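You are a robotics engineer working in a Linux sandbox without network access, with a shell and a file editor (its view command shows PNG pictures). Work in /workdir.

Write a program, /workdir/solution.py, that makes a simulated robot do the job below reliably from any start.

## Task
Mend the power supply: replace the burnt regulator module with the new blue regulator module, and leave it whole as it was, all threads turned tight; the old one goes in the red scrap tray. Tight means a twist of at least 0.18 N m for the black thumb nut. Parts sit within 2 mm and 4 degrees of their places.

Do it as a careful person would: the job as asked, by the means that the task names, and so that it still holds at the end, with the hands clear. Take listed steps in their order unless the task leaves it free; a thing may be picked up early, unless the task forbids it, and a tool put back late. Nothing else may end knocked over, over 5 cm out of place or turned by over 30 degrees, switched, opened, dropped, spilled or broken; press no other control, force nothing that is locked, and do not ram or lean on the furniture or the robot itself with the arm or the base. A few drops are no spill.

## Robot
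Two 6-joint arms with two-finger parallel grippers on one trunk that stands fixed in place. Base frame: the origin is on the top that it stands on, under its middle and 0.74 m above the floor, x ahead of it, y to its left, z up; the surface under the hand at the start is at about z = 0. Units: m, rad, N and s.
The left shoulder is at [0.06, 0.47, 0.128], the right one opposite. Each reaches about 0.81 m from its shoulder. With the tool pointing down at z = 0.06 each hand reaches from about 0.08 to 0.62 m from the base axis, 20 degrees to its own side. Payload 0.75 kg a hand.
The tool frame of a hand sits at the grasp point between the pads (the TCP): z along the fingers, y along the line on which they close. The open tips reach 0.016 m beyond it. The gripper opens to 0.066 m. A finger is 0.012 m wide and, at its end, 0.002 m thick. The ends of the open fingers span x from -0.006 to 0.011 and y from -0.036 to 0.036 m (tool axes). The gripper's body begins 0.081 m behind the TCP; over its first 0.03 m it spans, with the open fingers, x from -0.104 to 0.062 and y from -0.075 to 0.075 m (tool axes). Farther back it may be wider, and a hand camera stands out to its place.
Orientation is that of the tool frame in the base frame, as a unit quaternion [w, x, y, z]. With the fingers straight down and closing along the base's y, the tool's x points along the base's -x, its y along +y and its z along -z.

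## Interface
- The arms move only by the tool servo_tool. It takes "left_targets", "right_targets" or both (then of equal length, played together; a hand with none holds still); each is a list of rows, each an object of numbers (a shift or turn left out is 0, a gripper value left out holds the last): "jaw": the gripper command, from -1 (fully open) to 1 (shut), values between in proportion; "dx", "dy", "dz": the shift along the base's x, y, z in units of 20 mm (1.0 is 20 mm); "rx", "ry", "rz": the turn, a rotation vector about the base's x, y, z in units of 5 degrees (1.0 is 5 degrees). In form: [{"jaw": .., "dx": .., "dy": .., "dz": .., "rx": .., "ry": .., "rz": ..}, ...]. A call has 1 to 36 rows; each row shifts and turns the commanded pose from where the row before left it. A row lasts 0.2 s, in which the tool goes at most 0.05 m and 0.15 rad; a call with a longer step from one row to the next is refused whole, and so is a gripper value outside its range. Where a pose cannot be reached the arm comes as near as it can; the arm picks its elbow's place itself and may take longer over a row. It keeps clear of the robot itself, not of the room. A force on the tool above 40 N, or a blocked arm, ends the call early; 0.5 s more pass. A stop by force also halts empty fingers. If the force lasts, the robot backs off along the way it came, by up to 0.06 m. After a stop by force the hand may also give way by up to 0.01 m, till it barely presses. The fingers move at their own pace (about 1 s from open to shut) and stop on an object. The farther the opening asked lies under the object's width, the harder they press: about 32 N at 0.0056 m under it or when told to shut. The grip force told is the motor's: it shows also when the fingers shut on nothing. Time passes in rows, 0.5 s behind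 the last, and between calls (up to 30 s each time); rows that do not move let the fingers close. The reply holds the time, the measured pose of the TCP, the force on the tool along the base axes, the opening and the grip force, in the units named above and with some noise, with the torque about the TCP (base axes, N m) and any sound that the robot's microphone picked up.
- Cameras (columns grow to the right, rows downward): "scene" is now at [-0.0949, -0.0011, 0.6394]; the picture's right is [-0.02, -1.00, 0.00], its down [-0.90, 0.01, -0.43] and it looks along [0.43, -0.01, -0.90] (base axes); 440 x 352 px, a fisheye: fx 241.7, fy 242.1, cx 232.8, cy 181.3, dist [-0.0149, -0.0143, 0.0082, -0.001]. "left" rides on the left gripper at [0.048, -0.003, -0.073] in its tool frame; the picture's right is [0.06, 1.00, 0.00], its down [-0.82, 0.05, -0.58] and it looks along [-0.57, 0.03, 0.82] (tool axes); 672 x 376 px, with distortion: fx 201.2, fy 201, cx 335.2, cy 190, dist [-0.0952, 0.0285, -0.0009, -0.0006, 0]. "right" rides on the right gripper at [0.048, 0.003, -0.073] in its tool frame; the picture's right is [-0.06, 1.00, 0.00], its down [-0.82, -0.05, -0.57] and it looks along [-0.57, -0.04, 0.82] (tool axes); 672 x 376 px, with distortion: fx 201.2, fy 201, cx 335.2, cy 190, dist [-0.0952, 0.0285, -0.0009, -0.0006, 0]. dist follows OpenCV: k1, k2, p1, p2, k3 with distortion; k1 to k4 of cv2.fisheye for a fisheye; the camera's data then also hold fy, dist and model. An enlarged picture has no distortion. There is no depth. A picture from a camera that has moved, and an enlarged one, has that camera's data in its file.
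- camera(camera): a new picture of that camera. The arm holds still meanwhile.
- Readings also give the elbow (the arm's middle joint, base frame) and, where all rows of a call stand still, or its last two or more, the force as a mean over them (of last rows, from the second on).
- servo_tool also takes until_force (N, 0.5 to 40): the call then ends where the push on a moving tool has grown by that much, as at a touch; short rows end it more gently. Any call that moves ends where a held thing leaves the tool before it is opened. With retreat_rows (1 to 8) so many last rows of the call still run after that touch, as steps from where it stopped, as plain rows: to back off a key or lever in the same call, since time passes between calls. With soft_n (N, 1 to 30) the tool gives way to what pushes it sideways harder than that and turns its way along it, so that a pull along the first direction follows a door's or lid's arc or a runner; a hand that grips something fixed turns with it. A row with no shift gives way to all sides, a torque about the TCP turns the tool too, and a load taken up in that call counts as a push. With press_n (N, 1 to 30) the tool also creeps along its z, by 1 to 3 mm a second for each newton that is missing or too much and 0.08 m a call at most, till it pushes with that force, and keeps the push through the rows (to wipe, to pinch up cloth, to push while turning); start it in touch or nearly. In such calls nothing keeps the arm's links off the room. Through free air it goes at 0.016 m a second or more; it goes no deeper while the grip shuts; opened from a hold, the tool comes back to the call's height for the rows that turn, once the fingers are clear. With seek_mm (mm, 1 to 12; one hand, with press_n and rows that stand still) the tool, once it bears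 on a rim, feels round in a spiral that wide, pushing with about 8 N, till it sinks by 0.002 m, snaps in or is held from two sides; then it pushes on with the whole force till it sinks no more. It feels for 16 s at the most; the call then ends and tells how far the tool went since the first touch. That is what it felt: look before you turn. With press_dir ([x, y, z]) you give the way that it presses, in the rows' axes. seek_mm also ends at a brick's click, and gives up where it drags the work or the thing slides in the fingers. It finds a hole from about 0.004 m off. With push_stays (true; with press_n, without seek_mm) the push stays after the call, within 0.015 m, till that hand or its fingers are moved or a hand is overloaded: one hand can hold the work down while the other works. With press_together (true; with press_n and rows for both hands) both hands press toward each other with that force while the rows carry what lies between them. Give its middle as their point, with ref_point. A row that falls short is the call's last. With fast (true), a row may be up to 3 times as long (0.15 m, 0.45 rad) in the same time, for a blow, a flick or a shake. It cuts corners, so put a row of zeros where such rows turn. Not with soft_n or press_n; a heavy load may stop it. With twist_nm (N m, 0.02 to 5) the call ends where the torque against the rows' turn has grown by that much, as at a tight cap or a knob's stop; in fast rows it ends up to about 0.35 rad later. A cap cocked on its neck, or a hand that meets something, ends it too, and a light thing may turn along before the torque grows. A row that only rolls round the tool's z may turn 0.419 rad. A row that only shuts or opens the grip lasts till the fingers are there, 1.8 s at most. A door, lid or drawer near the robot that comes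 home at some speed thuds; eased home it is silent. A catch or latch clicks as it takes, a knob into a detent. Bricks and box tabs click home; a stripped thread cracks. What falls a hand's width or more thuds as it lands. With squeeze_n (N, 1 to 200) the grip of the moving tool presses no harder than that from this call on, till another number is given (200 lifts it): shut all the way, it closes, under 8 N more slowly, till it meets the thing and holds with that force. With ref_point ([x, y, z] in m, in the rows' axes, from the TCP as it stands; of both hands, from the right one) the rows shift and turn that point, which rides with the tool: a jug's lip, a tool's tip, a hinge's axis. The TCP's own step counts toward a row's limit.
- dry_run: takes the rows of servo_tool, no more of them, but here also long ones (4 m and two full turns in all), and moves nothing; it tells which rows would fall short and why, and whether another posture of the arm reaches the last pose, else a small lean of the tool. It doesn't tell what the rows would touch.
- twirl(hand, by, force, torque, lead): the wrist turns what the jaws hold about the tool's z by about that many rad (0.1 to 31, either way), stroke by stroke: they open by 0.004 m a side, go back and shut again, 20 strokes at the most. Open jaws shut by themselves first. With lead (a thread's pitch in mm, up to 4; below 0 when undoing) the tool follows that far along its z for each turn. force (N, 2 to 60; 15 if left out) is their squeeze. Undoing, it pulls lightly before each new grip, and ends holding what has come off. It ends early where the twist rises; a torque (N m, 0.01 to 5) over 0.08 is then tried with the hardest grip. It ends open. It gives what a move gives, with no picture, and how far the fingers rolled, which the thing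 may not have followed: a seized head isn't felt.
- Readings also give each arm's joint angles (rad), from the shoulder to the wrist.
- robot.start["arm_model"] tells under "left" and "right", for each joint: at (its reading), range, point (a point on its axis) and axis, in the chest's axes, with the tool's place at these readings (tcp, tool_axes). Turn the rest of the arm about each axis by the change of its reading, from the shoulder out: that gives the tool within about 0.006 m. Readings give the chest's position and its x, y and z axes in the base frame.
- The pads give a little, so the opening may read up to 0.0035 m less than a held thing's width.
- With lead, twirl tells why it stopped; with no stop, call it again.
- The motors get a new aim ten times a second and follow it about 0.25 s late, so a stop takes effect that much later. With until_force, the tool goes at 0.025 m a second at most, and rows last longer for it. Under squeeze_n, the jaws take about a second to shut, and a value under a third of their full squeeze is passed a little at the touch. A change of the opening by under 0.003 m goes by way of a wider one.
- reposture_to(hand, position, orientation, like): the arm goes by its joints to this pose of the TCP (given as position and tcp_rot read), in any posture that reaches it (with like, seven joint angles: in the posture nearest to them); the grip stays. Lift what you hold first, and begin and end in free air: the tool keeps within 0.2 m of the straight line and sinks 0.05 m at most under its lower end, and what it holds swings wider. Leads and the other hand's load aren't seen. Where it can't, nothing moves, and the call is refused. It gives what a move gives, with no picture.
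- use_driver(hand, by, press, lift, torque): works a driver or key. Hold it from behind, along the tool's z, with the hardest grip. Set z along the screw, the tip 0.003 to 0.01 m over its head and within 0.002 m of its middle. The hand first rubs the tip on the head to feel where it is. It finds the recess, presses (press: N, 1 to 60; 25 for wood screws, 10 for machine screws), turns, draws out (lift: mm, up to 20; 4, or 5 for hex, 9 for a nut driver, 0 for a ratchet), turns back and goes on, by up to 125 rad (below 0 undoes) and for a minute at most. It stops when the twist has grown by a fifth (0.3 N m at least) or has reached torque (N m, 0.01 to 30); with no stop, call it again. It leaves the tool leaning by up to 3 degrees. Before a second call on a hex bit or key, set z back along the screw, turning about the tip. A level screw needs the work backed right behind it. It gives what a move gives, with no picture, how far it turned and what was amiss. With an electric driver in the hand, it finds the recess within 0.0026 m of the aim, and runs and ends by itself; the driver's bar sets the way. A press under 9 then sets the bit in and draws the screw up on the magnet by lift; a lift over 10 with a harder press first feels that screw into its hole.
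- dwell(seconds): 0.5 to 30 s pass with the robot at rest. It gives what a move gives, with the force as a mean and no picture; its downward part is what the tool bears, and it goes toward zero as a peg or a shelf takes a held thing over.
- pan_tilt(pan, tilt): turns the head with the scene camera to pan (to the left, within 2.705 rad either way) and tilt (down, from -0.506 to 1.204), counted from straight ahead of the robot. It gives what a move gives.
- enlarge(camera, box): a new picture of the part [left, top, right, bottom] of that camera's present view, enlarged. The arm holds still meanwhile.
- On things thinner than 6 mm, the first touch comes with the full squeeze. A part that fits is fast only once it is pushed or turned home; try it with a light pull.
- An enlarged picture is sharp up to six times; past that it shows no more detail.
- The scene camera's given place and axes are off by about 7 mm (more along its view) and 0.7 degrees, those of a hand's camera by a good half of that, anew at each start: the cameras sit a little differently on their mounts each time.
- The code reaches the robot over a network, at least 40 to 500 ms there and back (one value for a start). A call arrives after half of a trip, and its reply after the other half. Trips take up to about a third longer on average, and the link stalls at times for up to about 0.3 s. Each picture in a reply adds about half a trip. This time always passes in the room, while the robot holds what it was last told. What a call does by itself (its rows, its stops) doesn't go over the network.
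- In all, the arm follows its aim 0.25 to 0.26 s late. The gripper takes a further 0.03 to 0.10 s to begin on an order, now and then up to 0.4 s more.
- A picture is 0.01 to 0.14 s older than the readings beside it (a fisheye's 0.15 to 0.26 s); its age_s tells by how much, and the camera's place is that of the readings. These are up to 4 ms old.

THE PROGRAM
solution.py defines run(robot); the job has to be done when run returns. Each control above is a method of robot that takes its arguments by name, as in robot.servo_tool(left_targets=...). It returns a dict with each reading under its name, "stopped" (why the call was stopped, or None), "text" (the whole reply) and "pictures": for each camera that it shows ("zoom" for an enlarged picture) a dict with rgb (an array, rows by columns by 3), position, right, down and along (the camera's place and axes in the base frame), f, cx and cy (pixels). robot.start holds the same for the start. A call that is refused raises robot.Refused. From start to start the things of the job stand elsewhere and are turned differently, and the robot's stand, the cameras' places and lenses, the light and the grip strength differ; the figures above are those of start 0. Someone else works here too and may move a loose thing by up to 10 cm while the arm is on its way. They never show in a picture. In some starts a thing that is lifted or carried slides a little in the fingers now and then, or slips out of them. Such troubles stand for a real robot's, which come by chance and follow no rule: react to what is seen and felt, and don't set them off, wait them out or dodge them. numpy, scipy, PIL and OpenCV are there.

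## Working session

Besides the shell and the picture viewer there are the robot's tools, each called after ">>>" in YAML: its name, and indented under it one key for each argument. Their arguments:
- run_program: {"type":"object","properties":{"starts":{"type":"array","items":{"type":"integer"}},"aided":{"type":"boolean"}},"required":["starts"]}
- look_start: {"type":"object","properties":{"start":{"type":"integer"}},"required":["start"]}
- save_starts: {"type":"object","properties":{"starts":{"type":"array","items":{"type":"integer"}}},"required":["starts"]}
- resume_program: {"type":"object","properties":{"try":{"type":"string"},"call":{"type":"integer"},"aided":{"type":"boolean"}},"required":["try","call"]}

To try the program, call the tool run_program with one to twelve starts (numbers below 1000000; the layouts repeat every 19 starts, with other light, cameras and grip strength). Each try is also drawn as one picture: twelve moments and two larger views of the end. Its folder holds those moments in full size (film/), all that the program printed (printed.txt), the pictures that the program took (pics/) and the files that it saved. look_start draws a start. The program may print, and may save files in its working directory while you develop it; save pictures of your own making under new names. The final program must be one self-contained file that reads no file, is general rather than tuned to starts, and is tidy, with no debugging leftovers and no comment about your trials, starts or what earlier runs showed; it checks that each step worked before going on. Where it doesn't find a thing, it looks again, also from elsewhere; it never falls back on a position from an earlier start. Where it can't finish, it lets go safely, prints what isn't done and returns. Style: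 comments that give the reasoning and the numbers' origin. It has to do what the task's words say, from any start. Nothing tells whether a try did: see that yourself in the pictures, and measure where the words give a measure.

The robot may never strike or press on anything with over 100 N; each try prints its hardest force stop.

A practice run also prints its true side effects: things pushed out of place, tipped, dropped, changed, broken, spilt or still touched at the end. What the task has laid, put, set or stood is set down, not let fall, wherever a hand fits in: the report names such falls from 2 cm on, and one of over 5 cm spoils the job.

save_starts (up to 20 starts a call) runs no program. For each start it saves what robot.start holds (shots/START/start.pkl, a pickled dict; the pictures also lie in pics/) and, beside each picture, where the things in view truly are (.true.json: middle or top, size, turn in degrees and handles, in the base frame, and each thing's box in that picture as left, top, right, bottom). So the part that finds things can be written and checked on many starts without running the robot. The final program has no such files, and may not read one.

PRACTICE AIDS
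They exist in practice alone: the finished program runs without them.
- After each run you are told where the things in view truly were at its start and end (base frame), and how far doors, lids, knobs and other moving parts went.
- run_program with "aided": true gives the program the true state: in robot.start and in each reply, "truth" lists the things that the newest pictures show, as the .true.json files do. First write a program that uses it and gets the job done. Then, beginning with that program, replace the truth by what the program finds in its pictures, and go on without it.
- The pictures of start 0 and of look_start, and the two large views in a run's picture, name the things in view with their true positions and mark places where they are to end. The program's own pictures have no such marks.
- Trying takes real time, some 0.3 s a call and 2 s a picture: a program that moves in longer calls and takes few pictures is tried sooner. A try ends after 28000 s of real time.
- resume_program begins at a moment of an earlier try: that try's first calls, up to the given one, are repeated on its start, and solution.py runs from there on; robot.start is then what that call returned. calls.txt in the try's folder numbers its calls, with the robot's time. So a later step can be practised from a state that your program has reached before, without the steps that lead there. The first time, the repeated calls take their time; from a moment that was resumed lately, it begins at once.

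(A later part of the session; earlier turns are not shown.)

```bash
cd /workdir && cat src/f_hand.py
```

```text
# ---------------------------------------------------------------- finding, taking and setting down

# The middle of the pads' contact, in the tool frame: the fingertips lie 3.5 mm off the tool's axis.
PAD = np.array([3.5, 0, 10]) * MM
SLACK = 14 * MM  # how much wider than a thing the fingers open for it
STEP = 2.5 * MM  # near contact: the arm presses 1 to 4 N harder for each millimetre
BACK = 35 * MM  # from this far back the camera sees a thing between the fingers
# How far a fit may stray from its guess (m and rad): for a thing that lies level, and for one that may lean.
LEVEL, FREE = (0.02, 0.02, 0.5 * MM, 0.5 * DEG, 0.5 * DEG, 0.4), (0.02,) * 3 + (0.3,) * 3
# The arm stays within the width of its own foot, since a wall may stand beside that.
ELBOW_LIMIT, HAND_LIMIT = 0.495, 0.535


class Grip:
    """A way to hold a thing: the tool's pose in the thing's frame, and the width between the pads."""

    def __init__(self, point, closing, pointing, width, squeeze=200, pad=PAD):
        closing, pointing = unit(np.array(closing, float)), unit(np.array(pointing, float))
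        self.pose = frame(np.array(point) * MM, np.c_[np.cross(closing, pointing), closing, pointing]) @ shift(*-pad)
        self.width, self.squeeze, self.opening = width * MM, squeeze, width * MM + SLACK


def best_of(fits):
    return max(filter(None, fits), key=lambda fit: fit.score, default=None)


class Worker:
    """The left arm at the bench: it finds things, moves clear of them, takes them and sets them down."""

    def __init__(self, robot, things):
        self.robot, self.things = robot, things
        self.arm = Arm(robot, "left")
        self.shoulder = self.arm.chain.points[1]
        self.middle = standing(0.3, 0.2, self.outward(np.array([0.3, 0.2])), 0.22) @ DOWN
        self.head_lens = robot.start["pictures"]["scene"]
        self.bench, self.head, self.views = None, None, []
        self.fixtures = None  # the first map, without the things of the job
        self.held = self.grip = self.in_hand = None

    # ---- moving clear of things

    def space(self, *leaving):
        return Space(self.bench, [thing for thing in self.things
                                  if thing.pose is not None and thing not in (*leaving, self.held)])

    def outward(self, point):
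        """The direction from the shoulder to a point, as an angle."""
        return np.arctan2(*(point[:2] - self.shoulder[:2])[::-1])

    def upright(self, point, roll=0.0):
        """The tool pointing down at a point, its last joint turned by an angle about the tool's z."""
        return frame(point) @ spin(z=self.outward(point)) @ DOWN @ spin(z=roll + self.arm.zero[5] * self.arm.roll_sign)

    def body(self, opening):
        """Points all over the hand and what it holds, in the tool frame."""
        if self.held:
            return np.vstack([hand_points(self.arm.opening), place(self.in_hand, hull(self.held.solid))])
        return hand_points(opening)

    def clearance(self, space, joints, points, strictness=20):
        """How far some points of the tool frame, and the forearm, keep from everything.

        Each millimetre beyond the sideways limits costs as many as the strictness says.
        """
        pose, links, _ = self.arm.chain.links(joints)
        points = place(pose, points)
        # With the elbow folded, the robot's guard keeps the hand 0.115 m from the middle of its column and upper arm.
        own = np.vstack([links[0], np.linspace(links[1], links[2], 6)])
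        spare = norm(points[:, None] - own).min() - 0.115 if joints[2] > 2.3 else 1.0
        points = np.vstack([points, np.linspace(links[2], links[4], 8) - (0, 0, 0.04)])
        beyond = max(links[2, 1] - ELBOW_LIMIT, points[:, 1].max() - HAND_LIMIT)
        # The mat's height is known well, so 3 mm above it are as good as 8 mm beside a thing.
        return min(spare, space.clearance(points), points[:, 2].min() + 5 * MM, 0.022 - strictness * beyond)

    def room_for(self, space, pose, opening, back=BACK):
        """The hand's clearance at a pose and on the way in along its fingers; below 0 if out of reach."""
        points, least = hand_points(opening), np.inf
        if space.clearance(place(pose, points)) == 0:
            return 0.0
        for distance in (0, back):
            joints = self.arm.posture(pose @ shift(z=-distance))
            least = min(least, -1.0 if joints is None else self.clearance(space, joints, points))
            if least <= 0:
                break
        return least

    def raised(self, pose, height):
        """The posture above a pose, drawn in or out a little where the arm's reach needs it."""
        way = self.outward(pose[:3, 3])
        for slide in (0, -0.03, 0.03, -0.06, 0.06, -0.1, 0.1, 0.15):
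            above = shift(slide * np.cos(way), slide * np.sin(way), max(0, height - pose[2, 3])) @ pose
            joints = self.arm.posture(above)
            if joints is not None and self.arm.chain.links(joints)[1][2, 1] < ELBOW_LIMIT:
                return above
        raise Trouble("no posture above a pose")

    def route(self, goal):
        """The lowest clear way to a pose, up, across and down, as a joint path; None if there is none."""
        arm, space = self.arm, self.space()
        points = self.body(arm.opening)
        if arm.posture(goal) is None:
            return None
        ends = [self.clearance(space, joints, points, 1) for joints in (arm.joints, arm.posture(goal))]
        ways = []
        for via, height in itertools.product(([], [arm.posture(self.middle)]), (0, 0.06, 0.09, 0.12, 0.15, 0.18, 0.21, 0.25)):
            try:
                up = arm.line(self.raised(arm.pose, height))
                across = up[-1:]
                for joints in (*via, arm.posture(self.raised(goal, height))):
                    across += arm.swing(joints, across[-1])
                down = arm.line(goal, start=across[-1])
            except Trouble:
                continue
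            # Swings are quick and loose, so they need more room than the straight moves at the ends.
            needs = (min(0.01, ends[0] - 2 * MM), 0.022, min(0.01, ends[1] - 2 * MM))
            spare = min(self.clearance(space, joints, points, 1) - need
                        for path, need in zip((up, across, down), needs) for joints in path)
            ways.append((spare, up + across + down))
            if spare >= 0:
                break
        spare, path = max(ways, key=lambda way: way[0], default=(-1, None))
        log('travel', len(ways), len(path or ()), round(spare / MM))  #D
        return path if spare > -0.01 else None

    def travel(self, goal):
        path = self.route(goal)
        if not path:
            raise Trouble("no clear way for the hand")
        self.go(path)

    def swing_to(self, goal):
        """Swing to a pose high above the things, for which no map is needed; False if out of reach."""
        joints = self.arm.posture(goal)
        if joints is None or self.arm.chain.links(joints)[1][2, 1] > ELBOW_LIMIT:
            return False
        self.go(self.arm.swing(joints))
        self.arm.play([STILL])
        return True

    def check(self, stopped):
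        self.check_hold()
        if stopped:
            raise Trouble(f"the hand was stopped: {stopped}")

    def go(self, path, **options):
        self.check(self.arm.follow(path, **options))

    def move(self, goal, stride=0.01, **options):
        self.go(self.arm.line(goal, stride), **options)

    # ---- finding

    def head_view(self, points=None):
        """A picture from the head: of the bench's left half, or enlarged round some points."""
        box = [80, 20, 380, 320]
        if points is not None:
            pixels = self.head.project(points) - self.head.centre
            radius = norm(pixels)[:, None]  # the lens is close to an equidistant fisheye
            lens = self.head_lens
            pixels = pixels / radius * lens["f"] * np.arctan(radius / self.head.f) + (lens["cx"], lens["cy"])
            size = lens["rgb"].shape[1::-1]
            box = [int(v) for v in (*np.maximum(pixels.min(0), 0), *np.minimum(pixels.max(0), size))]
        picture = self.robot.enlarge(camera="scene", box=box)["pictures"]["zoom"]
        return View(picture, camera_pose(picture))

    def open_wide(self):
        if not self.held and self.arm.opening < FULL_OPENING - 5 * MM:
            self.arm.jaws(FULL_OPENING)

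    def survey(self):
        """Map the bench anew, from the head and from stations spread over the hand's reach."""
        arm, views = self.arm, []
        if self.bench:
            self.travel(self.middle)
        self.open_wide()
        for x, y, lean, roll in ((0.3, 0.15, -0.25, 1.57), (0.26, 0, -0.25, 1.57), (0.12, 0.13, -0.25, 1.57),
                                 (0.12, 0.13, 0, 0), (0.26, 0, 0, 0), (0.38, 0.1, 0, 0), (0.38, 0.1, -0.5, 2.6),
                                 (0.36, 0.3, -0.5, 2.6), (0.36, 0.3, -0.25, 1.57), (0.34, 0.4, 0, 0)):
            station = standing(x, y, self.outward(np.array([x, y])), 0.22) @ spin(y=lean) @ DOWN @ spin(z=roll)
            if self.swing_to(shift(z=0.05 * bool(self.held)) @ station):
                views.append(arm.look())
        self.head = self.head_view()
        self.bench = Bench([self.head, *views])
        for thing in self.things:
            if thing.pose is not None and thing is not self.held:
                self.bench.forget(thing)
        self.views = views + [self.head_view(rectangle(x, x + 0.32, y, y + 0.32, 0))
                              for x in (-0.05, 0.2) for y in (-0.1, 0.17)]
        log('survey', len(views))  #D
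        dump('survey', head=vd(self.head), views=[vd(v) for v in self.views], heights=self.bench.heights.copy())  #D

    def vantages(self, point, distance):
        """Poses from which the camera has a clear look at a point, the nearest first."""
        arm, space, found = self.arm, self.space(), []
        points = self.body(FULL_OPENING)
        for farther in (1, 1.4):
            for lean, roll in itertools.product((0, -0.35, 0.35, -0.7, 0.6), np.arange(-3, 4) * 0.8):
                ray = turn((0, -14 * DEG, 0))[:, 2] * farther * distance  # that way the picture is free of the fingers
                sight = arm.mount[:3, 3] + np.outer((0, 0.65, 1), ray)
                pose = spin(z=self.outward(point)) @ spin(y=lean) @ DOWN @ spin(z=roll)
                pose[:3, 3] = point - place(pose, sight[2])
                joints = arm.posture(pose)
                if joints is not None and self.clearance(space, joints, points) > 0.02:
                    hidden = space.clearance(place(pose, sight[:2])) < 0.01
                    found.append((np.abs(joints - arm.joints).max() + 3 * abs(lean) + 3 * hidden + 5 * farther, pose))
            if len(found) > 3:
                break
        poses = []
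        for _, pose in sorted(found, key=lambda pair: pair[0]):
            if all(norm(gap(pose, other)[3:]) > 1 for other in poses):
                poses.append(pose)
        return poses

    def neighbours(self, thing, pose):
        return [(other.solid, other.pose) for other in self.things if other is not thing and other.pose is not None
                and (other is self.held or norm(other.pose[:3, 3] - pose[:3, 3]) < other.radius + thing.radius + 0.02)]

    def look_at(self, thing, pose, margin=0.012):
        self.arm.play([STILL])
        view = self.arm.look(place(pose, thing.solid.corners), margin)
        self.check_hold()
        if self.held:
            self.held.pose = view.tool @ self.in_hand
        return view

    def measure(self, thing, view, guess, leeway=None, axes=np.eye(3)):
        """Fit a thing to a picture from a near guess; None unless the picture bears it out."""
        others = self.neighbours(thing, guess)
        if thing.solid is COVER:
            fit = find_cover(view, guess, [pair for pair in others if pair[0] is not CHASSIS])
            log('  fit cover', fit and (fit.matched, fit.expected, mmdeg(gap(guess, fit.pose))))  #D
            sketch(view, thing, fit.pose if fit else guess, [], TOP_VENTS.outlines)  #D
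            if fit:
                fit.score = fit.share + thing.likeness(view, fit.pose, others)
            return fit
        leaning = thing.fallen and np.abs(gap(guess, thing.nearest_rest(guess, view.eye)) / LEVEL)[2:5].max() > 4
        fit = Fit([view], guess, lambda view, pose: thing.solid.edges(view, pose, others),
                  np.array([4, 2.5, 1.5, 0.8, 0.5]) * MM, leeway or (FREE if leaning else LEVEL), axes)
        likeness = thing.likeness(view, fit.pose, others)
        log('  fit', thing.name, fit.matched, round(fit.share, 2), round(likeness, 2), mmdeg(gap(guess, fit.pose)))  #D
        sketch(view, thing, fit.pose, others)  #D
        # True fits score 1.4 and more; other things taken for this one stay under 1.2.
        fit.score = fit.share + likeness - 0.08 * leaning
        return fit if fit.matched > 25 and fit.share > 0.42 and fit.score > 1.2 else None

    def recognise(self, thing, view, guess):
        """The thing in a picture, at a guessed pose or within a few centimetres of it."""
        fits, middle = [self.measure(thing, view, guess)], place(guess, thing.solid.middle)
        if thing.solid is COVER:
            return fits[0] or best_of(self.measure(thing, view, start) for start in cover_guesses(view, middle))
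        image = silhouettes(view, [pair for pair in self.neighbours(thing, guess) if thing.fallen and pair[0] in SMALL])
        for search, enough in ((thing.close_guesses, 0.8), (thing.tumbles, 0.65))[:1 + thing.fallen]:
            if not any(fit and fit.share > enough for fit in fits):
                fits += [self.measure(thing, view, start) for start in search(view, image, middle)]
        best = best_of(fits)
        if best and thing.fallen:
            best = best_of([best, self.measure(thing, view, thing.nearest_rest(best.pose, view.eye))])
            return best if best.score > 1.35 else None  # among so many poses, one may fit fairly well by chance
        return best

    def candidates(self, thing):
        """Where the survey suggests that a thing lies, the likeliest first."""
        if self.fixtures is not None:
            area = 1.2 * thing.radius ** 2  # about what each of the things covers
            patches = sorted(self.bench.patches(self.fixtures), key=lambda patch: abs(np.log(patch[0] / area)))
            middles = [middle for _, middle in patches[:3]]
            if thing.fallen:  # it may also lie in or on one of the large things
                middles += [other.pose[:3, 3] * (1, 1, 0) for other in self.things
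                            if other.pose is not None and other.radius > 0.06]
            yield from (frame(middle) @ thing.rests[0] for middle in middles)
        found = []
        for view in self.views:
            ray = view.rays(np.array(view.rgb.shape[1::-1]) * (0.5, 0.5 if view.tool is None else 0.3))
            found += thing.guesses(view, view.eye - ray * view.eye[2] / ray[2], 0.17, 2)
        taken = [place(other.pose, other.solid.middle) for other in self.things
                 if other is not thing and other.solid is thing.solid and other.pose is not None]
        for score, pose in sorted(found, key=lambda pair: -pair[0]):
            middle = place(pose, thing.solid.middle)
            if score > 0.3 and all(norm(middle - other) > 1.5 * thing.radius for other in taken):
                log('candidate', thing.name, round(score, 2), middle / MM)  #D
                taken.append(middle)
                yield pose

    def inspect(self, thing, guess, looks):
        """Look at a place from up to so many sides, till the thing is recognised there."""
        poses = self.vantages(place(guess, thing.solid.middle), 0.12 + 1.3 * thing.radius)
        for path in itertools.islice(filter(None, map(self.route, poses[:4])), looks):
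            self.go(path)
            self.open_wide()
            fit = self.recognise(thing, self.look_at(thing, guess, thing.doubt if thing.pose is None else 0.02), guess)
            if fit:
                self.record(thing, fit.pose)
                return True
        return False

    def locate(self, thing):
        """Find a thing: where it last was, or else anywhere on the bench."""
        if thing.pose is not None and self.inspect(thing, thing.pose, 2):
            return
        for attempt in range(3):
            if thing.pose is not None or attempt or not self.views:
                print(f"looking for {thing.name} again")
                self.forget(thing)
                self.survey()
            thing.fallen |= attempt > 0 and thing.mount is None
            if any(self.inspect(thing, guess, 2) for guess in itertools.islice(self.candidates(thing), 7)):
                return
        raise Trouble(f"{thing.name} cannot be found")

    def with_parts(self, thing):
        """A thing and all that moves with it."""
        return [part for part in self.things if part.mount is not None] if thing.mount is not None else [thing]

    def forget(self, thing):
        for part in self.with_parts(thing):
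            part.pose = None

    def record(self, thing, pose):
        """Note where a thing is."""
        if thing.symmetry == 2 and pose[:3, 0] @ thing.front < 0:
            pose = pose @ spin(z=np.pi)
        for part in self.with_parts(thing):
            part.pose = pose if part is thing else pose @ inverse(thing.mount) @ part.mount
            part.front = part.pose[:3, 0]
            self.bench.forget(part)
        check(self, thing)  #D

    def confirm(self, thing, within=6 * MM, margin=0.012):
        """Measure a thing anew from where the hand is now."""
        fit = self.measure(thing, self.look_at(thing, thing.pose, margin), thing.pose)
        if not fit or norm(gap(thing.pose, fit.pose)[:3]) > within:
            raise Trouble(f"{thing.name} is not where it was")
        self.record(thing, fit.pose)

    # ---- taking and setting down

    def best_grip(self, thing, grips, pose=None, space=None):
        """The first of some grips that has ample room, or the roomiest that will do; None if none does."""
        pose, space = thing.pose if pose is None else pose, space or self.space(thing)
        best, most = None, 5 * MM
        for grip in grips:
            room = self.room_for(space, pose @ grip.pose, grip.opening)
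            if room > most + (2 * MM if best else 0):
                best, most = grip, room
            if most > 0.012:
                break
        return best

    def reach_for(self, thing, grip, landmark=None):
        """Bring the open fingers round a thing, after a last look at it or at what it is mounted on."""
        self.arm.jaws(grip.opening)
        self.travel(thing.pose @ grip.pose @ shift(z=-BACK))
        self.confirm(landmark or thing)
        goal = thing.pose @ grip.pose
        self.move(goal @ shift(z=-0.02), 0.006)
        self.arm.trim(goal @ shift(z=-0.02), goal[:3, 2], 0.4 * MM, 14)
        aim = goal
        for _ in range(3):  # friction in the shoulder may hold the hand up by a few millimetres
            self.move(aim, 0.005, free=False)
            short = gap(self.arm.pose, goal)[2]
            log('at', mmdeg(gap(goal, self.arm.pose)))  #D
            if abs(short) < 1.5 * MM:
                break
            aim = shift(z=np.clip(short, -3 * MM, 3 * MM)) @ aim
        if norm(gap(goal, self.arm.pose)[:3]) > 5 * MM:
            raise Trouble(f"the fingers did not get round {thing.name}")

    def grasp(self, thing, grip):
        arm = self.arm
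        arm.play(arm.relax())
        arm.jaws(0, squeeze_n=grip.squeeze)
        log('grasp', thing.name, arm.opening, arm.grip_force)  #D
        if abs(arm.opening + MM - grip.width) > 3 * MM:  # the pads give by about a millimetre
            arm.jaws(grip.opening)
            raise Trouble(f"the grip on {thing.name} failed")
        self.held, self.grip, self.in_hand, thing.fallen = thing, grip, inverse(arm.pose) @ thing.pose, False
        self.empty_bias, self.views = arm.bias.copy(), []  # the survey's pictures are out of date now

    def take(self, thing, grip, height=0.025):
        self.reach_for(thing, grip)
        self.grasp(thing, grip)
        self.lift(height)

    def lift(self, height):
        self.held.mount = None
        self.move(shift(z=height) @ self.arm.pose, 0.005)

    def check_hold(self):
        """The fingers close on nothing when a thing has slipped out."""
        thing = self.held
        if thing and self.arm.opening < self.grip.width - 6 * MM:
            self.held, self.arm.bias = None, self.empty_bias
            if thing.mount is None:
                thing.pose, thing.fallen = None, True
            raise Trouble(f"{thing.name} slipped out of the fingers")

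    def regard(self):
        """Measure how the held thing sits in the fingers now; it may have slid or swung between the pads."""
        thing, arm = self.held, self.arm
        view = self.look_at(thing, arm.pose @ self.in_hand, 8 * MM)

        def fit_from(x, z, swing):
            slide = shift(*PAD) @ shift(x * MM, 0, z * MM) @ spin(y=swing * DEG) @ shift(*-PAD)
            return self.measure(thing, view, view.tool @ slide @ self.in_hand,
                                (8 * MM, 2 * MM, 8 * MM, 3 * DEG, 10 * DEG, 3 * DEG), view.tool[:3, :3])

        fit = fit_from(0, 0, 0)
        if not fit or fit.share < 0.7 or norm(gap(thing.pose, fit.pose)[:3]) > 2.5 * MM:
            # Fins and knurls repeat, so a pose farther off must match clearly more edges to be believed.
            for other in filter(None, itertools.starmap(fit_from, itertools.product((0, -5, 5), (0, 6), (0, -12, 12)))):
                if not fit or other.matched * other.share > 1.15 * fit.matched * fit.share:
                    fit = other
        if fit:
            thing.pose, self.in_hand = fit.pose, inverse(view.tool) @ fit.pose
            log('in hand', thing.name, six(self.in_hand @ self.grip.pose))  #D
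            check(self, thing)  #D
        return fit

    def tool_for(self, pose):
        """The tool's pose that puts the held thing at a pose."""
        return pose @ inverse(self.in_hand)

    def set_down(self, pose):
        """Carry the held thing to a pose on the bench, press it lightly onto that and let go."""
        self.travel(shift(z=0.025) @ self.tool_for(pose))
        self.regard()
        goal = self.tool_for(pose)
        self.move(shift(z=0.01) @ goal, 0.006)
        self.lower(goal)
        self.let_go(pose)

    def lower(self, goal, force=4):
        """Go down to a pose in small steps till the hand bears with a force (N); returns the height left."""
        arm = self.arm
        for _ in range(30):
            self.check(arm.steer(goal, -STEP))
            height = gap(goal, arm.pose)[2]
            log('down', mmdeg(gap(goal, arm.pose)), arm.force, arm.load)  #D
            if arm.snapped or height < -7 * MM or arm.load > force:
                break
        return height

    def insert(self, pose, entry, push):
        """Put the held part into a close fit that begins at a height (m) over its pose.

        push(goal) lowers the tool and tells whether the part went in. The arm scatters by half a
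        millimetre, so a part that catches is tried at the same place again, and then round about.
        """
        angles = np.array([0, 3, 1, 4, 2, 5]) * np.pi / 3
        for x, y in [(0, 0)] * 3 + list(1.3 * MM * np.c_[np.sin(angles), np.cos(angles)]):
            self.move(shift(z=entry + 0.016) @ self.tool_for(pose), 0.006)
            slide = self.regard() and self.in_hand @ self.grip.pose
            if slide is None or norm(place(slide, PAD) - PAD) > 9 * MM or norm(turn_vector(slide)) > 12 * DEG:
                raise Trouble(f"{self.held.name} sits badly in the fingers")
            goal = self.tool_for(pose @ shift(x, y))
            self.move(shift(z=entry + 0.01) @ goal, 0.003)
            log('hover', x / MM, y / MM, mmdeg(gap(goal, self.arm.pose)))  #D
            if push(goal):
                return
            self.move(shift(z=entry + 0.01) @ goal, 0.003, free=False)
        raise Trouble(f"{self.held.name} does not go into its place")

    def let_go(self, pose):
        arm, thing = self.arm, self.held
        self.held, thing.front = None, pose[:3, 0]
        self.record(thing, pose)
        arm.jaws(self.grip.opening)
        arm.bias = self.empty_bias
        self.move(arm.pose @ shift(z=-BACK), 0.006)

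    def spots(self, space, radius, near):
        """Places on the bare mat with a radius of room, the best first: roomy and near a point."""
        grid = np.array(list(itertools.product(np.arange(-0.04, 0.5, 0.02), np.arange(-0.1, 0.5, 0.02), [0])))
        room, reach = space.room(grid), norm(grid[:, :2] - self.shoulder[:2])
        cost = 0.3 * norm(grid[:, :2] - near[:2]) - np.minimum(room, radius + 0.05) + 0.5 * np.abs(reach - 0.38)
        return [grid[k] for k in np.argsort(cost) if room[k] > radius and 0.22 < reach[k] < 0.53]
```

```bash
cd /workdir && cat src/d_arm.py; cat src/x_dbg.py src/x_run.py src/x_drop.py
```

```text
# ---------------------------------------------------------------- the arm

FULL_OPENING = 66 * MM
# Friction lets each joint rest anywhere in a band round its command: the measured half widths (rad).
BAND = np.array([2, 15, 6, 2, 3, 2]) * 1e-3
SAG = np.array([0, 0.045, 0.03, 0, 0, 0])
STILL = {"dx": 0.0}


class Arm:
    """One arm and its camera. Poses are true ones: the joints' zero errors are allowed for."""

    def __init__(self, robot, side):
        start = robot.start
        self.robot, self.side = robot, side
        self.chain = Chain(start["arm_model"][side], frame(start["chest position"], square(start["chest axes"])))
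        self.lens = start["pictures"][side]
        self.zero = np.zeros(6)
        self.note(start)
        self.told_mount = self.mount = inverse(self.chain.pose(self.reading)) @ camera_pose(self.lens)
        self.bias = np.zeros(6)
        self.forget_command()
        self.sightings = []

    def note(self, reply):
        """Take in a reply. The tool's pose is read more finely than the joints are."""
        self.reply = reply
        w, x, y, z = reply[self.side + "_tcp_rot"]
        pose = frame(reply[self.side + "_position"], Rotation.from_quat([x, y, z, w]).as_matrix())
        coarse = np.array(reply[self.side + "_joint angles"])[Chain.MOVING]
        fine = self.chain.solve(pose, coarse)
        self.reading = coarse if fine is None else fine
        self.opening = reply[self.side + "_gripper_width"]
        self.grip_force = reply[self.side + "_grasp_force"]
        force, torque = (np.array(reply[self.side + name]) for name in ("_wrist_force", "_wrist_torque"))
        self.twist = -torque @ pose[:3, 2]  # against a roll about z
        # The upward force on the tool, less what the joints' friction (measured: 1.5 N m) accounts for.
        drag = 1.5 / norm((pose[:3, 3] - self.chain.points[1])[:2])
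        self.load = force[2] - np.clip(force[2], -drag, drag)
        self.force, self.torque = force, torque  #D
        self.snapped = "snap" in reply["text"]
        return reply

    @property
    def joints(self):
        return self.reading + self.zero

    @property
    def pose(self):
        return self.chain.pose(self.joints)

    def posture(self, pose, margin=0.04):
        """Elbow-up joint angles for a pose, or None if it is out of comfortable reach."""
        out = pose[:3, 3] - 0.2 * pose[:3, 2] - self.chain.points[1]
        if norm(out) > 0.598:  # the wrist, 0.2 m behind the TCP, gets 0.606 m from the shoulder
            return None
        waist = np.arctan2(out[1], out[0]) * self.chain.axes[0, 2]
        seed = np.array([waist, 0.2, 1.3, 0, 1.6, 0])
        seed[5] = turn_vector(inverse(self.chain.pose(seed)) @ pose)[2] * self.roll_sign
        joints = self.chain.solve(pose, seed)
        if joints is not None and joints[4] < 0:  # the same pose with the wrist bent the usual way
            joints = self.chain.solve(pose, joints * (1, 1, 1, 1, -1, 1) + (0, 0, 0, np.pi, 0, np.pi))
        if joints is None:
            return None
        joints = (joints + np.pi) % (2 * np.pi) - np.pi
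        reading = joints - self.zero
        inside = ((reading > self.chain.low + margin) & (reading < self.chain.high - margin)).all()
        # Bent farther, the wrist would bring the gripper's bracket or its rail against the forearm.
        bent = 0.3 < joints[4] < (2.1 if abs(joints[5]) < 1.7 else 1.83)
        return joints if inside and bent and joints[2] < 2.65 else None

    # ---- moving

    def rows(self, commands):
        """servo_tool's rows for a series of joint commands."""
        rows, last = [], self.chain.pose(self.command)
        for self.command in commands:
            pose = self.chain.pose(self.command)
            step = gap(last, pose)
            count = int(max(norm(step[:3]) / 0.048, norm(step[3:]) / 0.145)) + 1
            values = np.r_[step[:3] / 0.02, step[3:] / (5 * DEG)] / count
            rows += [dict(zip(("dx", "dy", "dz", "rx", "ry", "rz"), map(float, values))) for _ in range(count)]
            last = pose
        return rows

    def play(self, rows, **options):
        """Run rows; returns why they were stopped, or None."""
        for first in range(0, len(rows), 36):
            reply = self.note(self.robot.servo_tool(**{self.side + "_targets": rows[first:first + 36]}, **options))
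            KLOG.append((self.command, self.reading, self.force, self.torque, first + 36 >= len(rows), reply["stopped"]))  #D
            if reply["stopped"] or "out of reach" in reply["text"]:
                self.forget_command()
                return reply["stopped"] or "the arm fell short"
        return None

    def forget_command(self):
        """After a stop the command lies about where the arm is."""
        self.command, self.way, self.anchored = self.reading, np.zeros(6), False

    def anchor(self):
        """Rows are steps from the last command; this move on the spot makes that command known."""
        self.command, self.way = self.reading + self.sag(self.joints) + self.bias, np.zeros(6)
        pose = self.chain.pose(self.command)
        x, y, z, w = Rotation.from_matrix(pose[:3, :3]).as_quat().tolist()
        like = np.insert(self.command, 2, 0).tolist()
        self.note(self.robot.reposture_to(hand=self.side, position=pose[:3, 3].tolist(), orientation=[w, x, y, z], like=like))
        self.anchored = True

    def sag(self, joints):
        """What the commands need to carry the arm's own weight."""
        _, points, ways = self.chain.links(joints)
        return SAG * np.cross(ways, points[4] - points)[:, 2]

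    def commands(self, path):
        """Commands that lead each joint by its sag and friction, so that it follows a joint path."""
        commands, turned_at = [], self.joints
        for joints in path:
            moving = np.abs(joints - turned_at) > 2e-3
            self.way = np.where(moving, np.sign(joints - turned_at), self.way)
            turned_at = np.where(moving, joints, turned_at)
            commands.append(joints - self.zero + self.sag(joints) + self.bias + self.way * BAND)
        return commands

    def follow(self, path, free=True, **options):
        """Follow a joint path. In free air, what the arm falls short by is allowed for from then on."""
        before = self.joints
        stopped = self.play(self.rows(self.commands(path)) + [STILL], **options)
        if free and not stopped:
            short = np.clip(path[-1] - self.joints, -0.03, 0.03) * ((np.abs(self.joints - before) > 3e-3) | (BAND < 0.01))
            self.bias = np.clip(self.bias + 0.7 * short, -0.06, 0.06)
        return stopped

    def line(self, goal, stride=0.02, start=None):
        """The joint path of a straight move, in strides of that length (m) for each row."""
        joints = self.joints if start is None else start
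        origin = self.chain.pose(joints)
        step = gap(origin, goal)
        count = int(max(norm(step[:3]) / stride, norm(step[3:]) / min(0.12, 8 * stride))) + 1
        path = []
        for k in range(1, count + 1):
            joints = self.chain.solve(between(origin, goal, k / count), joints)
            if joints is None:
                raise Trouble("a pose on the way is out of reach")
            path.append(joints)
        return path

    def swing(self, goal, start=None):
        """The joint path to a posture, straight in the joints and eased at both ends."""
        start = self.joints if start is None else start
        step = gap(self.chain.pose(start), self.chain.pose(goal))
        count = int(1.3 * max(norm(step[:3]) / 0.04, norm(step[3:]) / 0.14, np.abs(goal - start).max() / 0.14)) + 2
        parts = np.arange(1, count + 1) / count
        parts = 0.5 * parts + 0.25 * (1 - np.cos(np.pi * parts))
        return [start + part * (goal - start) for part in parts]

    def move(self, goal, stride=0.02, **options):
        return self.follow(self.line(goal, stride), **options)

    def trim(self, goal, way, within, tries):
        """Nudge the tool onto the line that runs through a pose near by in a direction, to within (m) of it.

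        The shoulder, whose friction is by far the greatest, stays where it is. Its command
        twitches inside its band, for the robot ignores steps under 1.5 mm.
        """
        way = unit(np.array(way, float))
        weights = np.zeros((6, 6))
        weights[:3, :3], weights[3:, 3:] = np.eye(3) - 0.85 * np.outer(way, way), 0.04 * np.eye(3)
        for attempt in range(tries + 1):
            pose, jacobian = self.chain.jacobian(self.joints)
            error = gap(pose, goal)
            error[:3] -= way * (error[:3] @ way)
            if attempt == tries or norm(error[:3]) < within * (1 + attempt / tries) and norm(error[3:]) < 0.7 * DEG:
                return
            step = np.insert(np.linalg.lstsq(weights @ np.delete(jacobian, 1, 1), weights @ error)[0], 1, 0)
            turning = np.where(np.abs(step) > 7e-4, np.sign(step), self.way)
            command = self.command + 0.6 * step + 0.5 * (turning - self.way) * BAND
            self.bias += 0.3 * step
            self.way = turning
            twitch = np.array([0, -0.009 * (self.way[1] or 1), 0, 0, 0, 0])
            if self.play(self.rows([command + twitch, command]) + [STILL]):
                raise Trouble("the hand was stopped")

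    def steer(self, line, rise):
        """Take a small step up or down the upright line through a pose, against the drift from it.

        The step is added to the command as it stands, so a pressure on the work is kept.
        """
        pose, jacobian = self.chain.jacobian(self.joints)
        step = 0.55 * gap(pose, line)
        step[2] = rise
        change = np.linalg.solve(jacobian, step)
        way = np.where(np.abs(change) > 7e-4, np.sign(change), self.way)
        command, self.way = self.command + change + 0.5 * (way - self.way) * BAND * (1, 0, 1, 1, 1, 1), way
        return self.play(self.rows([command]) + [STILL])

    def relax(self):
        """Rows that put the shoulder's command in the middle of its band, so that it does not creep."""
        rows = self.rows([self.command - self.way * BAND * (0, 1, 0, 0, 0, 0)])
        self.way = self.way * (1, 0, 1, 1, 1, 1)
        return rows

    def roll_rows(self, angle, stride=0.4):
        """Rows that turn the last joint alone, by an angle about the tool's z."""
        pose = self.chain.pose(self.command)
        count = int(abs(angle) / stride) + 1
        step = pose[:3, 2] * angle / count / (5 * DEG)
        self.command = self.command + np.r_[np.zeros(5), angle * self.roll_sign]
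        self.way = np.r_[self.way[:5], np.sign(angle * self.roll_sign)]
        return [dict(zip(("rx", "ry", "rz"), map(float, step))) for _ in range(count)]

    def roll_to(self, angle, stride=0.4, **options):
        """Turn the last joint to an angle about the tool's z; returns why it was stopped, or None."""
        return self.play(self.roll_rows(angle - self.command[5] * self.roll_sign, stride), **options)

    @property
    def roll_sign(self):
        return np.sign(self.chain.axes[5] @ self.chain.tool[:3, 2])

    def jaws(self, opening, **options):
        self.play([{"jaw": float(np.clip(1 - 2 * opening / FULL_OPENING, -1, 1))}], **options)
        return self.opening

    # ---- seeing

    def look(self, points=None, margin=0.01):
        """An enlarged picture that takes in some points and a margin (m) round them."""
        lens = self.lens
        size = np.array(lens["rgb"].shape[1::-1])
        low, high = np.zeros(2), size
        if points is not None:
            local = place(inverse(self.pose @ self.mount), points)
            local[:, 2] = np.maximum(local[:, 2], np.maximum(0.5 * norm(local[:, :2]), 0.01))
            matrix = np.array([[lens["f"], 0, lens["cx"]], [0, lens["fy"], lens["cy"]], [0, 0, 1]])
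            pixels = cv2.projectPoints(local, np.zeros(3), np.zeros(3), matrix, np.array(lens["dist"], float))[0][:, 0]
            pad = margin * lens["f"] / local[:, 2].mean()
            half = np.maximum(np.ptp(pixels, axis=0) / 2 + pad, size / 12)  # sharp up to six times
            half = np.minimum(half, size / 2)
            middle = np.clip((pixels.min(0) + pixels.max(0)) / 2, half, size - half)
            low, high = middle - half, middle + half
        picture = self.robot.enlarge(camera=self.side, box=[int(v) for v in (*low, *high)])["pictures"]["zoom"]
        reading = self.chain.solve(camera_pose(picture) @ inverse(self.told_mount), self.reading)
        if reading is not None:
            self.reading = reading
        return View(picture, self.pose @ self.mount, self.pose, self.reading, self.opening)

    # ---- calibrating

    def sight_fingers(self):
        """Find the camera's true place on the hand from the two fingertips."""
        edges = finger_edges(self.opening)
        view = self.look(place(self.pose, edges[:, :3]), 8 * MM)

        def fit_from(guess):
            return Fit([view], guess, lambda *_: edges, np.array([4, 2.5, 1.5, 0.6, 0.3]) * MM,
                       (5 * MM,) * 3 + (DEG,) * 3)

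        starts = itertools.product(range(-16, 17, 4), range(-8, 9, 4), (-6, 0, 6))
        best = max((fit_from(view.tool @ shift(*np.array(start) * MM)) for start in starts), key=lambda fit: fit.share)
        best = fit_from(best.pose)
        if best.share > 0.85:
            self.sight(best, None)
        return best.share > 0.85

    def sight(self, fit, name):
        """Keep a fit of a thing that stands on the table (or of the fingers) for calibrate."""
        spread = np.linalg.inv(fit.stiffness + np.eye(6)) + np.diag(np.square([0.15 * MM] * 3 + [0.08 * DEG] * 3))
        view = fit.views[0]
        self.sightings.append((name, view.joints, inverse(view.pose) @ fit.pose,
                               np.linalg.cholesky(np.linalg.inv(spread)).T))

    def calibrate(self):
        """Solve for the joints' zeros and the camera's mount; returns the poses of the things seen."""
        starts = {name: self.chain.pose(joints + self.zero) @ self.mount @ seen
                  for name, joints, seen, _ in self.sightings if name}
        names = list(starts)

        def misses(x):
            mount = self.told_mount @ nudge(x[6:12])
            things = dict(zip(names, x[12:].reshape(-1, 3)))
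            # Expected errors, from the robot's description: 2 degrees a joint, 4 mm and 0.4 degrees at the camera.
            result = [x[:6] / (2 * DEG), x[6:9] / (4 * MM), x[9:12] / (0.4 * DEG)]
            for name, joints, seen, weight in self.sightings:
                model = inverse(self.chain.pose(joints + x[:6])) @ standing(*things[name]) if name else np.eye(4)
                miss = inverse(mount @ seen) @ model
                result.append(weight @ np.r_[miss[:3, 3], turn_vector(miss)])
            return np.concatenate(result)

        error = inverse(self.told_mount) @ self.mount
        x = np.r_[self.zero, error[:3, 3], turn_vector(error),
                  np.ravel([(*starts[n][:2, 3], heading(starts[n])) for n in names])]
        x = least_squares(misses, x, x_scale=0.01, max_nfev=8).x
        solution = least_squares(misses, x, x_scale=0.01, loss="cauchy", f_scale=3, max_nfev=8)
        x = solution.x
        self.zero, self.mount = x[:6], self.told_mount @ nudge(x[6:12])
        self.misfit = solution.fun[12:].reshape(-1, 6)
        return {name: standing(*values) for name, values in zip(names, x[12:].reshape(-1, 3))}


import pickle, os, time
from PIL import Image
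np.set_printoptions(precision=2, suppress=True, linewidth=170)
def truth(r,name): return [t for t in r['truth'] if t['name']==name and 'centre' in t]
def save(name,obj): pickle.dump(obj,open(name,'wb'))
def load(name): return pickle.load(open(name,'rb'))
def six(T): return np.r_[T[:3,3]/MM,turn_vector(T)/DEG]
def mmdeg(g): return np.r_[g[:3]/MM,g[3:]/DEG]
def said(r): return [l for l in r['text'].split('\n') if not l.startswith(('left_','right_','chest','head','t:','left joints','right joints'))]
def show(a,tag='',goal=None):
    print(tag,'t',a.reply['t'],'p',a.pose[:3,3]/MM,'' if goal is None else 'err %s'%mmdeg(gap(goal,a.pose)),'F',a.force,'M',a.torque,'w',a.opening,a.grip_force,a.reply['stopped'] or '',said(a.reply) or '')
def draw(view,T,E,scale=1,col=(0,255,0),im=None):
    if im is None: im=cv2.resize(view.rgb,None,fx=scale,fy=scale,interpolation=cv2.INTER_CUBIC)
    for u in view.project(place(T,E[:,:3])):
        if np.abs(u).max()<5000: cv2.circle(im,tuple(int(round(x)) for x in ((u+.5)*scale-.5)*16),12,col,-1,cv2.LINE_AA,4)
    return im
def keep(a,name,**extra):
    save(name,dict(arm={k:v for k,v in a.__dict__.items() if k not in('robot','chain','reply')},chain=a.chain.__dict__,**extra))
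def restore(robot,name,side='left'):
    d=load(name); a=Arm.__new__(Arm); a.__dict__.update(d['arm']); a.robot=robot
    a.chain=Chain.__new__(Chain); a.chain.__dict__.update(d['chain'])
    if robot: 
        a.reply=robot.start
        if side+'_position' in robot.start: a.note(robot.start)
    return a,d
def vd(v): return dict(v.__dict__)
def dv(d):
    v=View.__new__(View); v.__dict__.update(d); return v

# ---- debugging harness
MAXCALLS=1500; STEPNO=[0]; KLOG=[]; ROBOT=None; COUNT=[0]; TRUTH={}; NAMES={'the chassis':'power supply chassis','the cover':'power supply cover','the scrap tray':'red scrap tray','the new module':'blue regulator module','the burnt module':'burnt regulator module','a thumb nut':'black thumb nut'}
class Spy:
    def __init__(s,r,n=0): s.r=r; s.start=r.start; s.Refused=r.Refused; s.n=n; s.t=0
    def __getattr__(s,k):
        f=getattr(s.r,k)
        def g(**kw):
            assert s.n<MAXCALLS,'too many calls'
            out=f(**kw); s.n+=1; s.t=out.get('t',s.t)
            if out.get('truth'): TRUTH['now']=out['truth']
            h=[l for l in said(out) if l.startswith('heard')]
            if h or out.get('stopped'): log('!!',k,h,(out.get('stopped') or '')[:70])
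            if 'out of reach' in out.get('text',''): log('!!',[l for l in said(out) if 'reach' in l],out.get('left_joint angles'))
            return out
        return g
def log(*a):
    print('[%d]'%(ROBOT.n if ROBOT else 0),*[round(float(x),4) if isinstance(x,(float,np.floating)) else x for x in a],file=LOG,flush=True)
def dump(name,**kw): save('%s%d.pkl'%(name,ROBOT.n),kw)
def sketch(view,thing,pose,others,E=None):
    if not ROBOT: return
    im=draw(view,pose,thing.solid.edges(view,pose,others) if E is None else E,col=(255,0,0)); k=0
    while os.path.exists('f%04d_%d.jpg'%(ROBOT.n,k)): k+=1
    Image.fromarray(im).save('f%04d_%d.jpg'%(ROBOT.n,k),quality=88)
    if not k: save('v%04d.pkl'%ROBOT.n,dict(view=vd(view),name=thing.name,pose=pose,others=[p for _,p in others]))
def check(job,thing):
    c=place(thing.pose,thing.solid.middle); T=[t for t in TRUTH.get('now',[]) if t['name']==NAMES[thing.name] and 'centre' in t]
    if T: t=min(T,key=lambda t:norm(c-t['centre'])); log('   truth',thing.name,c/MM,'off',(c-t['centre'])/MM,'yaw',round(t['yaw'],1))
def pack(job):
    ix=lambda t:None if t is None else job.things.index(t)
    d={k:v for k,v in job.__dict__.items() if k not in('robot','arm','things','chassis','cover','tray','new','old','nuts','bench','head','views','held','grip','strokes','failed_grips')}
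    return dict(d=d,things=[{k:v for k,v in t.__dict__.items() if k in('pose','mount','front','fallen')} for t in job.things],heights=job.bench and job.bench.heights,head=job.head and vd(job.head),views=[vd(v) for v in job.views],held=ix(job.held),grip=job.grip and job.grip.__dict__,n=ROBOT.n,
      arm={k:v for k,v in job.arm.__dict__.items() if k not in('robot','chain','reply')},start=job.start0)
def unpack(robot,f):
    p=load(f); live=robot.start; robot.start=p['start']; job=Job(robot); job.__dict__.update(p['d']); job.arm.__dict__.update(p['arm'])
    for t,x in zip(job.things,p['things']): t.__dict__.update(x)
    if p['heights'] is not None: job.bench=Bench.__new__(Bench); job.bench.heights=p['heights']
    job.head=p['head'] and dv(p['head']); job.views=[dv(v) for v in p['views']]; job.held=None if p['held'] is None else job.things[p['held']]
    if p['grip']: job.grip=Grip.__new__(Grip); job.grip.__dict__.update(p['grip'])
    robot.n=p['n']
    if 'left_position' in live: job.arm.note(live)
    return job
import sys, traceback
LOG=sys.stdout
def run(robot):
    global ROBOT,LOG
    LOG=open('log.txt','w'); ROBOT=robot=Spy(robot); first=0
    if 'left' in robot.start['pictures'] and 'right' in robot.start['pictures'] and robot.start.get('t',1)==0: job=Job(robot); job.start0={k:v for k,v in robot.start.items() if k!='truth'}
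    else: job=unpack(robot,RESUME); first=int(RESUME[-6:-4])
    for k,(name,step) in list(enumerate(job.steps()))[first:LAST]:
        STEPNO[0]=k; save('klog.pkl',KLOG); save('state%02d.pkl'%k,pack(job)); log('=====',k,name,robot.t,'cpu',time.process_time())
        try:
            if not job.perform(step): raise Trouble('gave up')
        except Exception as e:
            save('klog.pkl',KLOG); log(traceback.format_exc()); print('FAILED',k,name,robot.n,repr(e)); return
    save('klog.pkl',KLOG); save('state%02d.pkl'%(k+1),pack(job)); log('===== end',robot.t,'cpu',time.process_time())
PERFORM=lambda job,step: step()

# drop harness: DROPS = {thing name: [n-th long carry moves at which to drop]}
_play=Arm.play; _go=Worker.go; DS={'n':{}, 'arm':None}
def play(self,rows,**o):
    if DS['arm'] is not None:
        k=DS['arm']; DS['arm']=None; rows=[dict(r) for r in rows[:k+2]]; rows[k]['jaw']=-1.0
        _play(self,rows+[STILL]*3); log('DROP at row',k,self.pose[:3,3]/MM); _play(self,[{'jaw':1.0}]); self.forget_command(); return 'dropped'
    return _play(self,rows,**o)
def go(self,path,**o):
    t=self.held
    if t and t.mount is None and len(path)>=8 and norm(self.arm.chain.pose(path[-1])[:2,3]-self.arm.pose[:2,3])>.04:
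        n=int(abs(self.arm.zero[0])*1e7)+SEED
        if STEPNO[0]==DROPS[n%len(DROPS)] and not DS['n']:
            DS['n']=1
            P=np.array([self.arm.chain.pose(q)[:3,3] for q in path]); rng=np.random.default_rng(int(abs(self.arm.zero[0])*1e7)+n+SEED)
            d=norm(P[:,:2]-self.chassis.pose[:2,3]); near=np.flatnonzero((d<NEAR[1])&(d>NEAR[0])); near=near[near<min(len(path)-2,30)]
            if len(near): DS['arm']=int(rng.choice(near))
    return _go(self,path,**o)
Arm.play=play; Worker.go=go
```

```bash
cd /workdir && cat M L S F; grep -n -A12 -B12 "left the tool" runs/055_start33/log.txt | cut -c1-200 | head -80; grep -h "left the tool" runs/*/log.txt | cut -c1-150 | head -30; sed -n 370,380p runs/055_start33/calls.txt | cut -c1-250
```

```text
#!/bin/bash
# M run from to: compact log
cat /workdir/runs/$1*/log.txt | awk -v n=${2:-0} -v m=${3:-99999} '{ if (match($0,/^\[[0-9]+\]/)) c=substr($0,2,RLENGTH-2)+0; if (c>=n && c<=m) print }' | grep -av "\] down \|\] pull \|\] travel\|twist\|trimmed" | sed "s/array(//g; s/on.py//g; s/[\"']//g; s/  */ /g" | awk '{k=$1 $2; if ($2=="fit") {if (k==last) {cnt++; if ($0 !~ /None/) keep=$0; next}} if (last!="") print keep (cnt?" x" cnt+1:""); last=k; keep=$0; cnt=0} END{print keep}' | cut -c1-${4:-150}
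#!/bin/bash
# L run [from-call]: show a run's log
cat /workdir/runs/$1*/log.txt | awk -v n=${2:-0} '{ if (match($0,/^\[[0-9]+\]/)) c=substr($0,2,RLENGTH-2)+0; if (c>=n) print }' | sed 's/array(//g; s/  */ /g' | cut -c1-190
#!/bin/bash
# S run: steps and troubles of all starts of a run
for d in /workdir/runs/$1*; do echo "## $(basename $d)"; grep -a "TROUBLE\|!!\|===== end\|Error" $d/log.txt | sed "s/on.py//g; s/[\"']//g; s/  */ /g" | cut -c1-${2:-170}; done
#!/bin/bash
# F run name...: montage of overlays
cd /workdir; R=$1; shift
python3 - "$R" "$@" <<'P'
import sys,glob,cv2,numpy as np
from PIL import Image
d=glob.glob('runs/'+sys.argv[1]+'*')[0]; ims=[]
for a in sys.argv[2:]:
    n,_,k=a.partition('_'); im=np.array(Image.open(d+'/f%04d_%s.jpg'%(int(n),k or 0))); im=(255*(im/255.)**.7).astype(np.uint8); cv2.putText(im,a,(5,20),0,.6,(255,255,0),1); ims.append(im)
cols=min(2 if len(ims)<5 else 3,len(ims)); h,w=378,672; W=np.zeros((h*((len(ims)+cols-1)//cols),w*cols,3),np.uint8)
for j,i in enumerate(ims): i=i[:h,:w]; W[j//cols*h:j//cols*h+i.shape[0],j%cols*w:j%cols*w+i.shape[1]]=i
Image.fromarray(W).save('v/m.png')
P
254-[361]    truth a thumb nut [101.07 200.42   6.52] off [-10.93  -3.58  -0.48] yaw -176.0
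255-[361] ===== 5 lift the cover off 598.2 cpu 50.0889
256-[361] travel 1 12 7
257-[364]   fit cover (312, 312, array([-1.89,  5.82,  0.14, -0.24,  0.13,  1.52]))
258-[364]    truth the cover [230.39 156.67  52.74] off [-12.61  -4.33  -0.26] yaw -84.0
259-[365] travel 5 8 10
260-[368]   fit cover (204, 204, array([ 0.22, -0.11, -0.09,  0.18, -0.07,  0.03]))
261-[368]    truth the cover [230.54 156.4   52.66] off [-12.46  -4.6   -0.34] yaw -84.0
262-[370] at [-0.78  0.76  0.33  0.12  0.06  0.03]
263-[372] grasp the cover 0.0135 32.6
264-[373] TROUBLE the cover slipped out of the fingers 9 ['.py", line 1957, in lift_cover', 'lution.py", line 1402, in take', 'lution.py", line 1406, in lift', 'lution.py", line 1172, in move', 'solut
265-[373] travel 1 10 18
266:[374] !! servo_tool [] stopped in row 1 (left hand): the held thing left the tool; the comman
267:[374] TROUBLE the hand was stopped: stopped in row 1 (left hand): the held thing left the tool; the commanded pose is now the measured one 10 ['.py", line 1959, in lift_cover', 'tion.py", line 180
268-[375] travel 1 10 18
269-[412] survey 10
270-[412] travel 1 13 18
271-[415]   fit cover None
272-[415]   fit cover (312, 312, array([-0.82,  0.13,  8.35, -0.05,  0.07, -1.  ]))
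273-[415]   fit cover (312, 312, array([-0.99,  1.87,  8.35, -0.05,  0.07,  0.  ]))
274-[415]    truth the cover [229.75 156.65  52.6 ] off [-12.25  -5.35  -0.4 ] yaw -84.0
275-[415] move 0 0.0144 [-0. -0. -1.] [ 0.  0. -1.] [ 0.36  0.14 -0.01]
276-[416] travel 1 8 2
277-[419]   fit cover (203, 203, array([ 0.28,  0.04, -0.19,  0.13,  0.08,  0.05]))
278-[419]    truth the cover [230.11 156.57  52.41] off [-11.89  -5.43  -0.59] yaw -84.0
279-[426] at [ 0.15 -0.77  0.94  0.18  0.2   0.2 ]
[95] !! servo_tool [] stopped in row 26 (left hand): the held thing left the tool; the commanded pose is now the measured one
[332] !! servo_tool [] stopped in row 9 (left hand): the held thing left the tool; the commanded pose is now the measured one
[552] !! servo_tool [] stopped in row 13 (left hand): the held thing left the tool; the commanded pose is now the measured one
[261] !! servo_tool [] stopped in row 8 (left hand): the held thing left the tool; the commanded pose is now the measured one
[218] !! servo_tool [] stopped in row 8 (left hand): the held thing left the tool; the commanded pose is now the measured one
[267] !! servo_tool [] stopped in row 10 (left hand): the held thing left the tool; the commanded pose is now the measured one
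[294] !! servo_tool [] stopped in row 9 (left hand): the held thing left the tool; the commanded pose is now the measured one
[361] !! servo_tool [] stopped in row 10 (left hand): the held thing left the tool; the commanded pose is now the measured one
[673] !! servo_tool ['heard: thud'] stopped in row 12 (left hand): the held thing left the tool; the commanded pose is now the measured one
[128] !! servo_tool [] stopped in row 8 (left hand): the held thing left the tool; the commanded pose is now the measured one
[489] !! servo_tool [] stopped in row 10 (left hand): the held thing left the tool; the commanded pose is now the measured one
[620] !! servo_tool ['heard: thud'] stopped in row 17 (left hand): the held thing left the tool; the comma
[507] !! servo_tool [] stopped in row 12 (left hand): the held thing left the tool; the comma
[95] !! servo_tool [] stopped in row 22 (left hand): the held thing left the tool; the comma
[409] !! servo_tool [] stopped in row 8 (left hand): the held thing left the tool; the comman
[1089] !! servo_tool [] stopped in row 10 (left hand): the held thing left the tool; the comma
[374] !! servo_tool [] stopped in row 1 (left hand): the held thing left the tool; the comman
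[374] TROUBLE the hand was stopped: stopped in row 1 (left hand): the held thing left the tool; the commanded pose is now the measured one 10 ['.py", 
370 612.9 s servo_tool
371 613.8 s servo_tool
372 615.0 s servo_tool
373 617.3 s servo_tool
374 618.2 s servo_tool
375 619.1 s reposture_to
376 622.0 s servo_tool
377 623.6 s servo_tool
378 627.9 s servo_tool
379 628.8 s servo_tool
380 628.9 s enlarge
```

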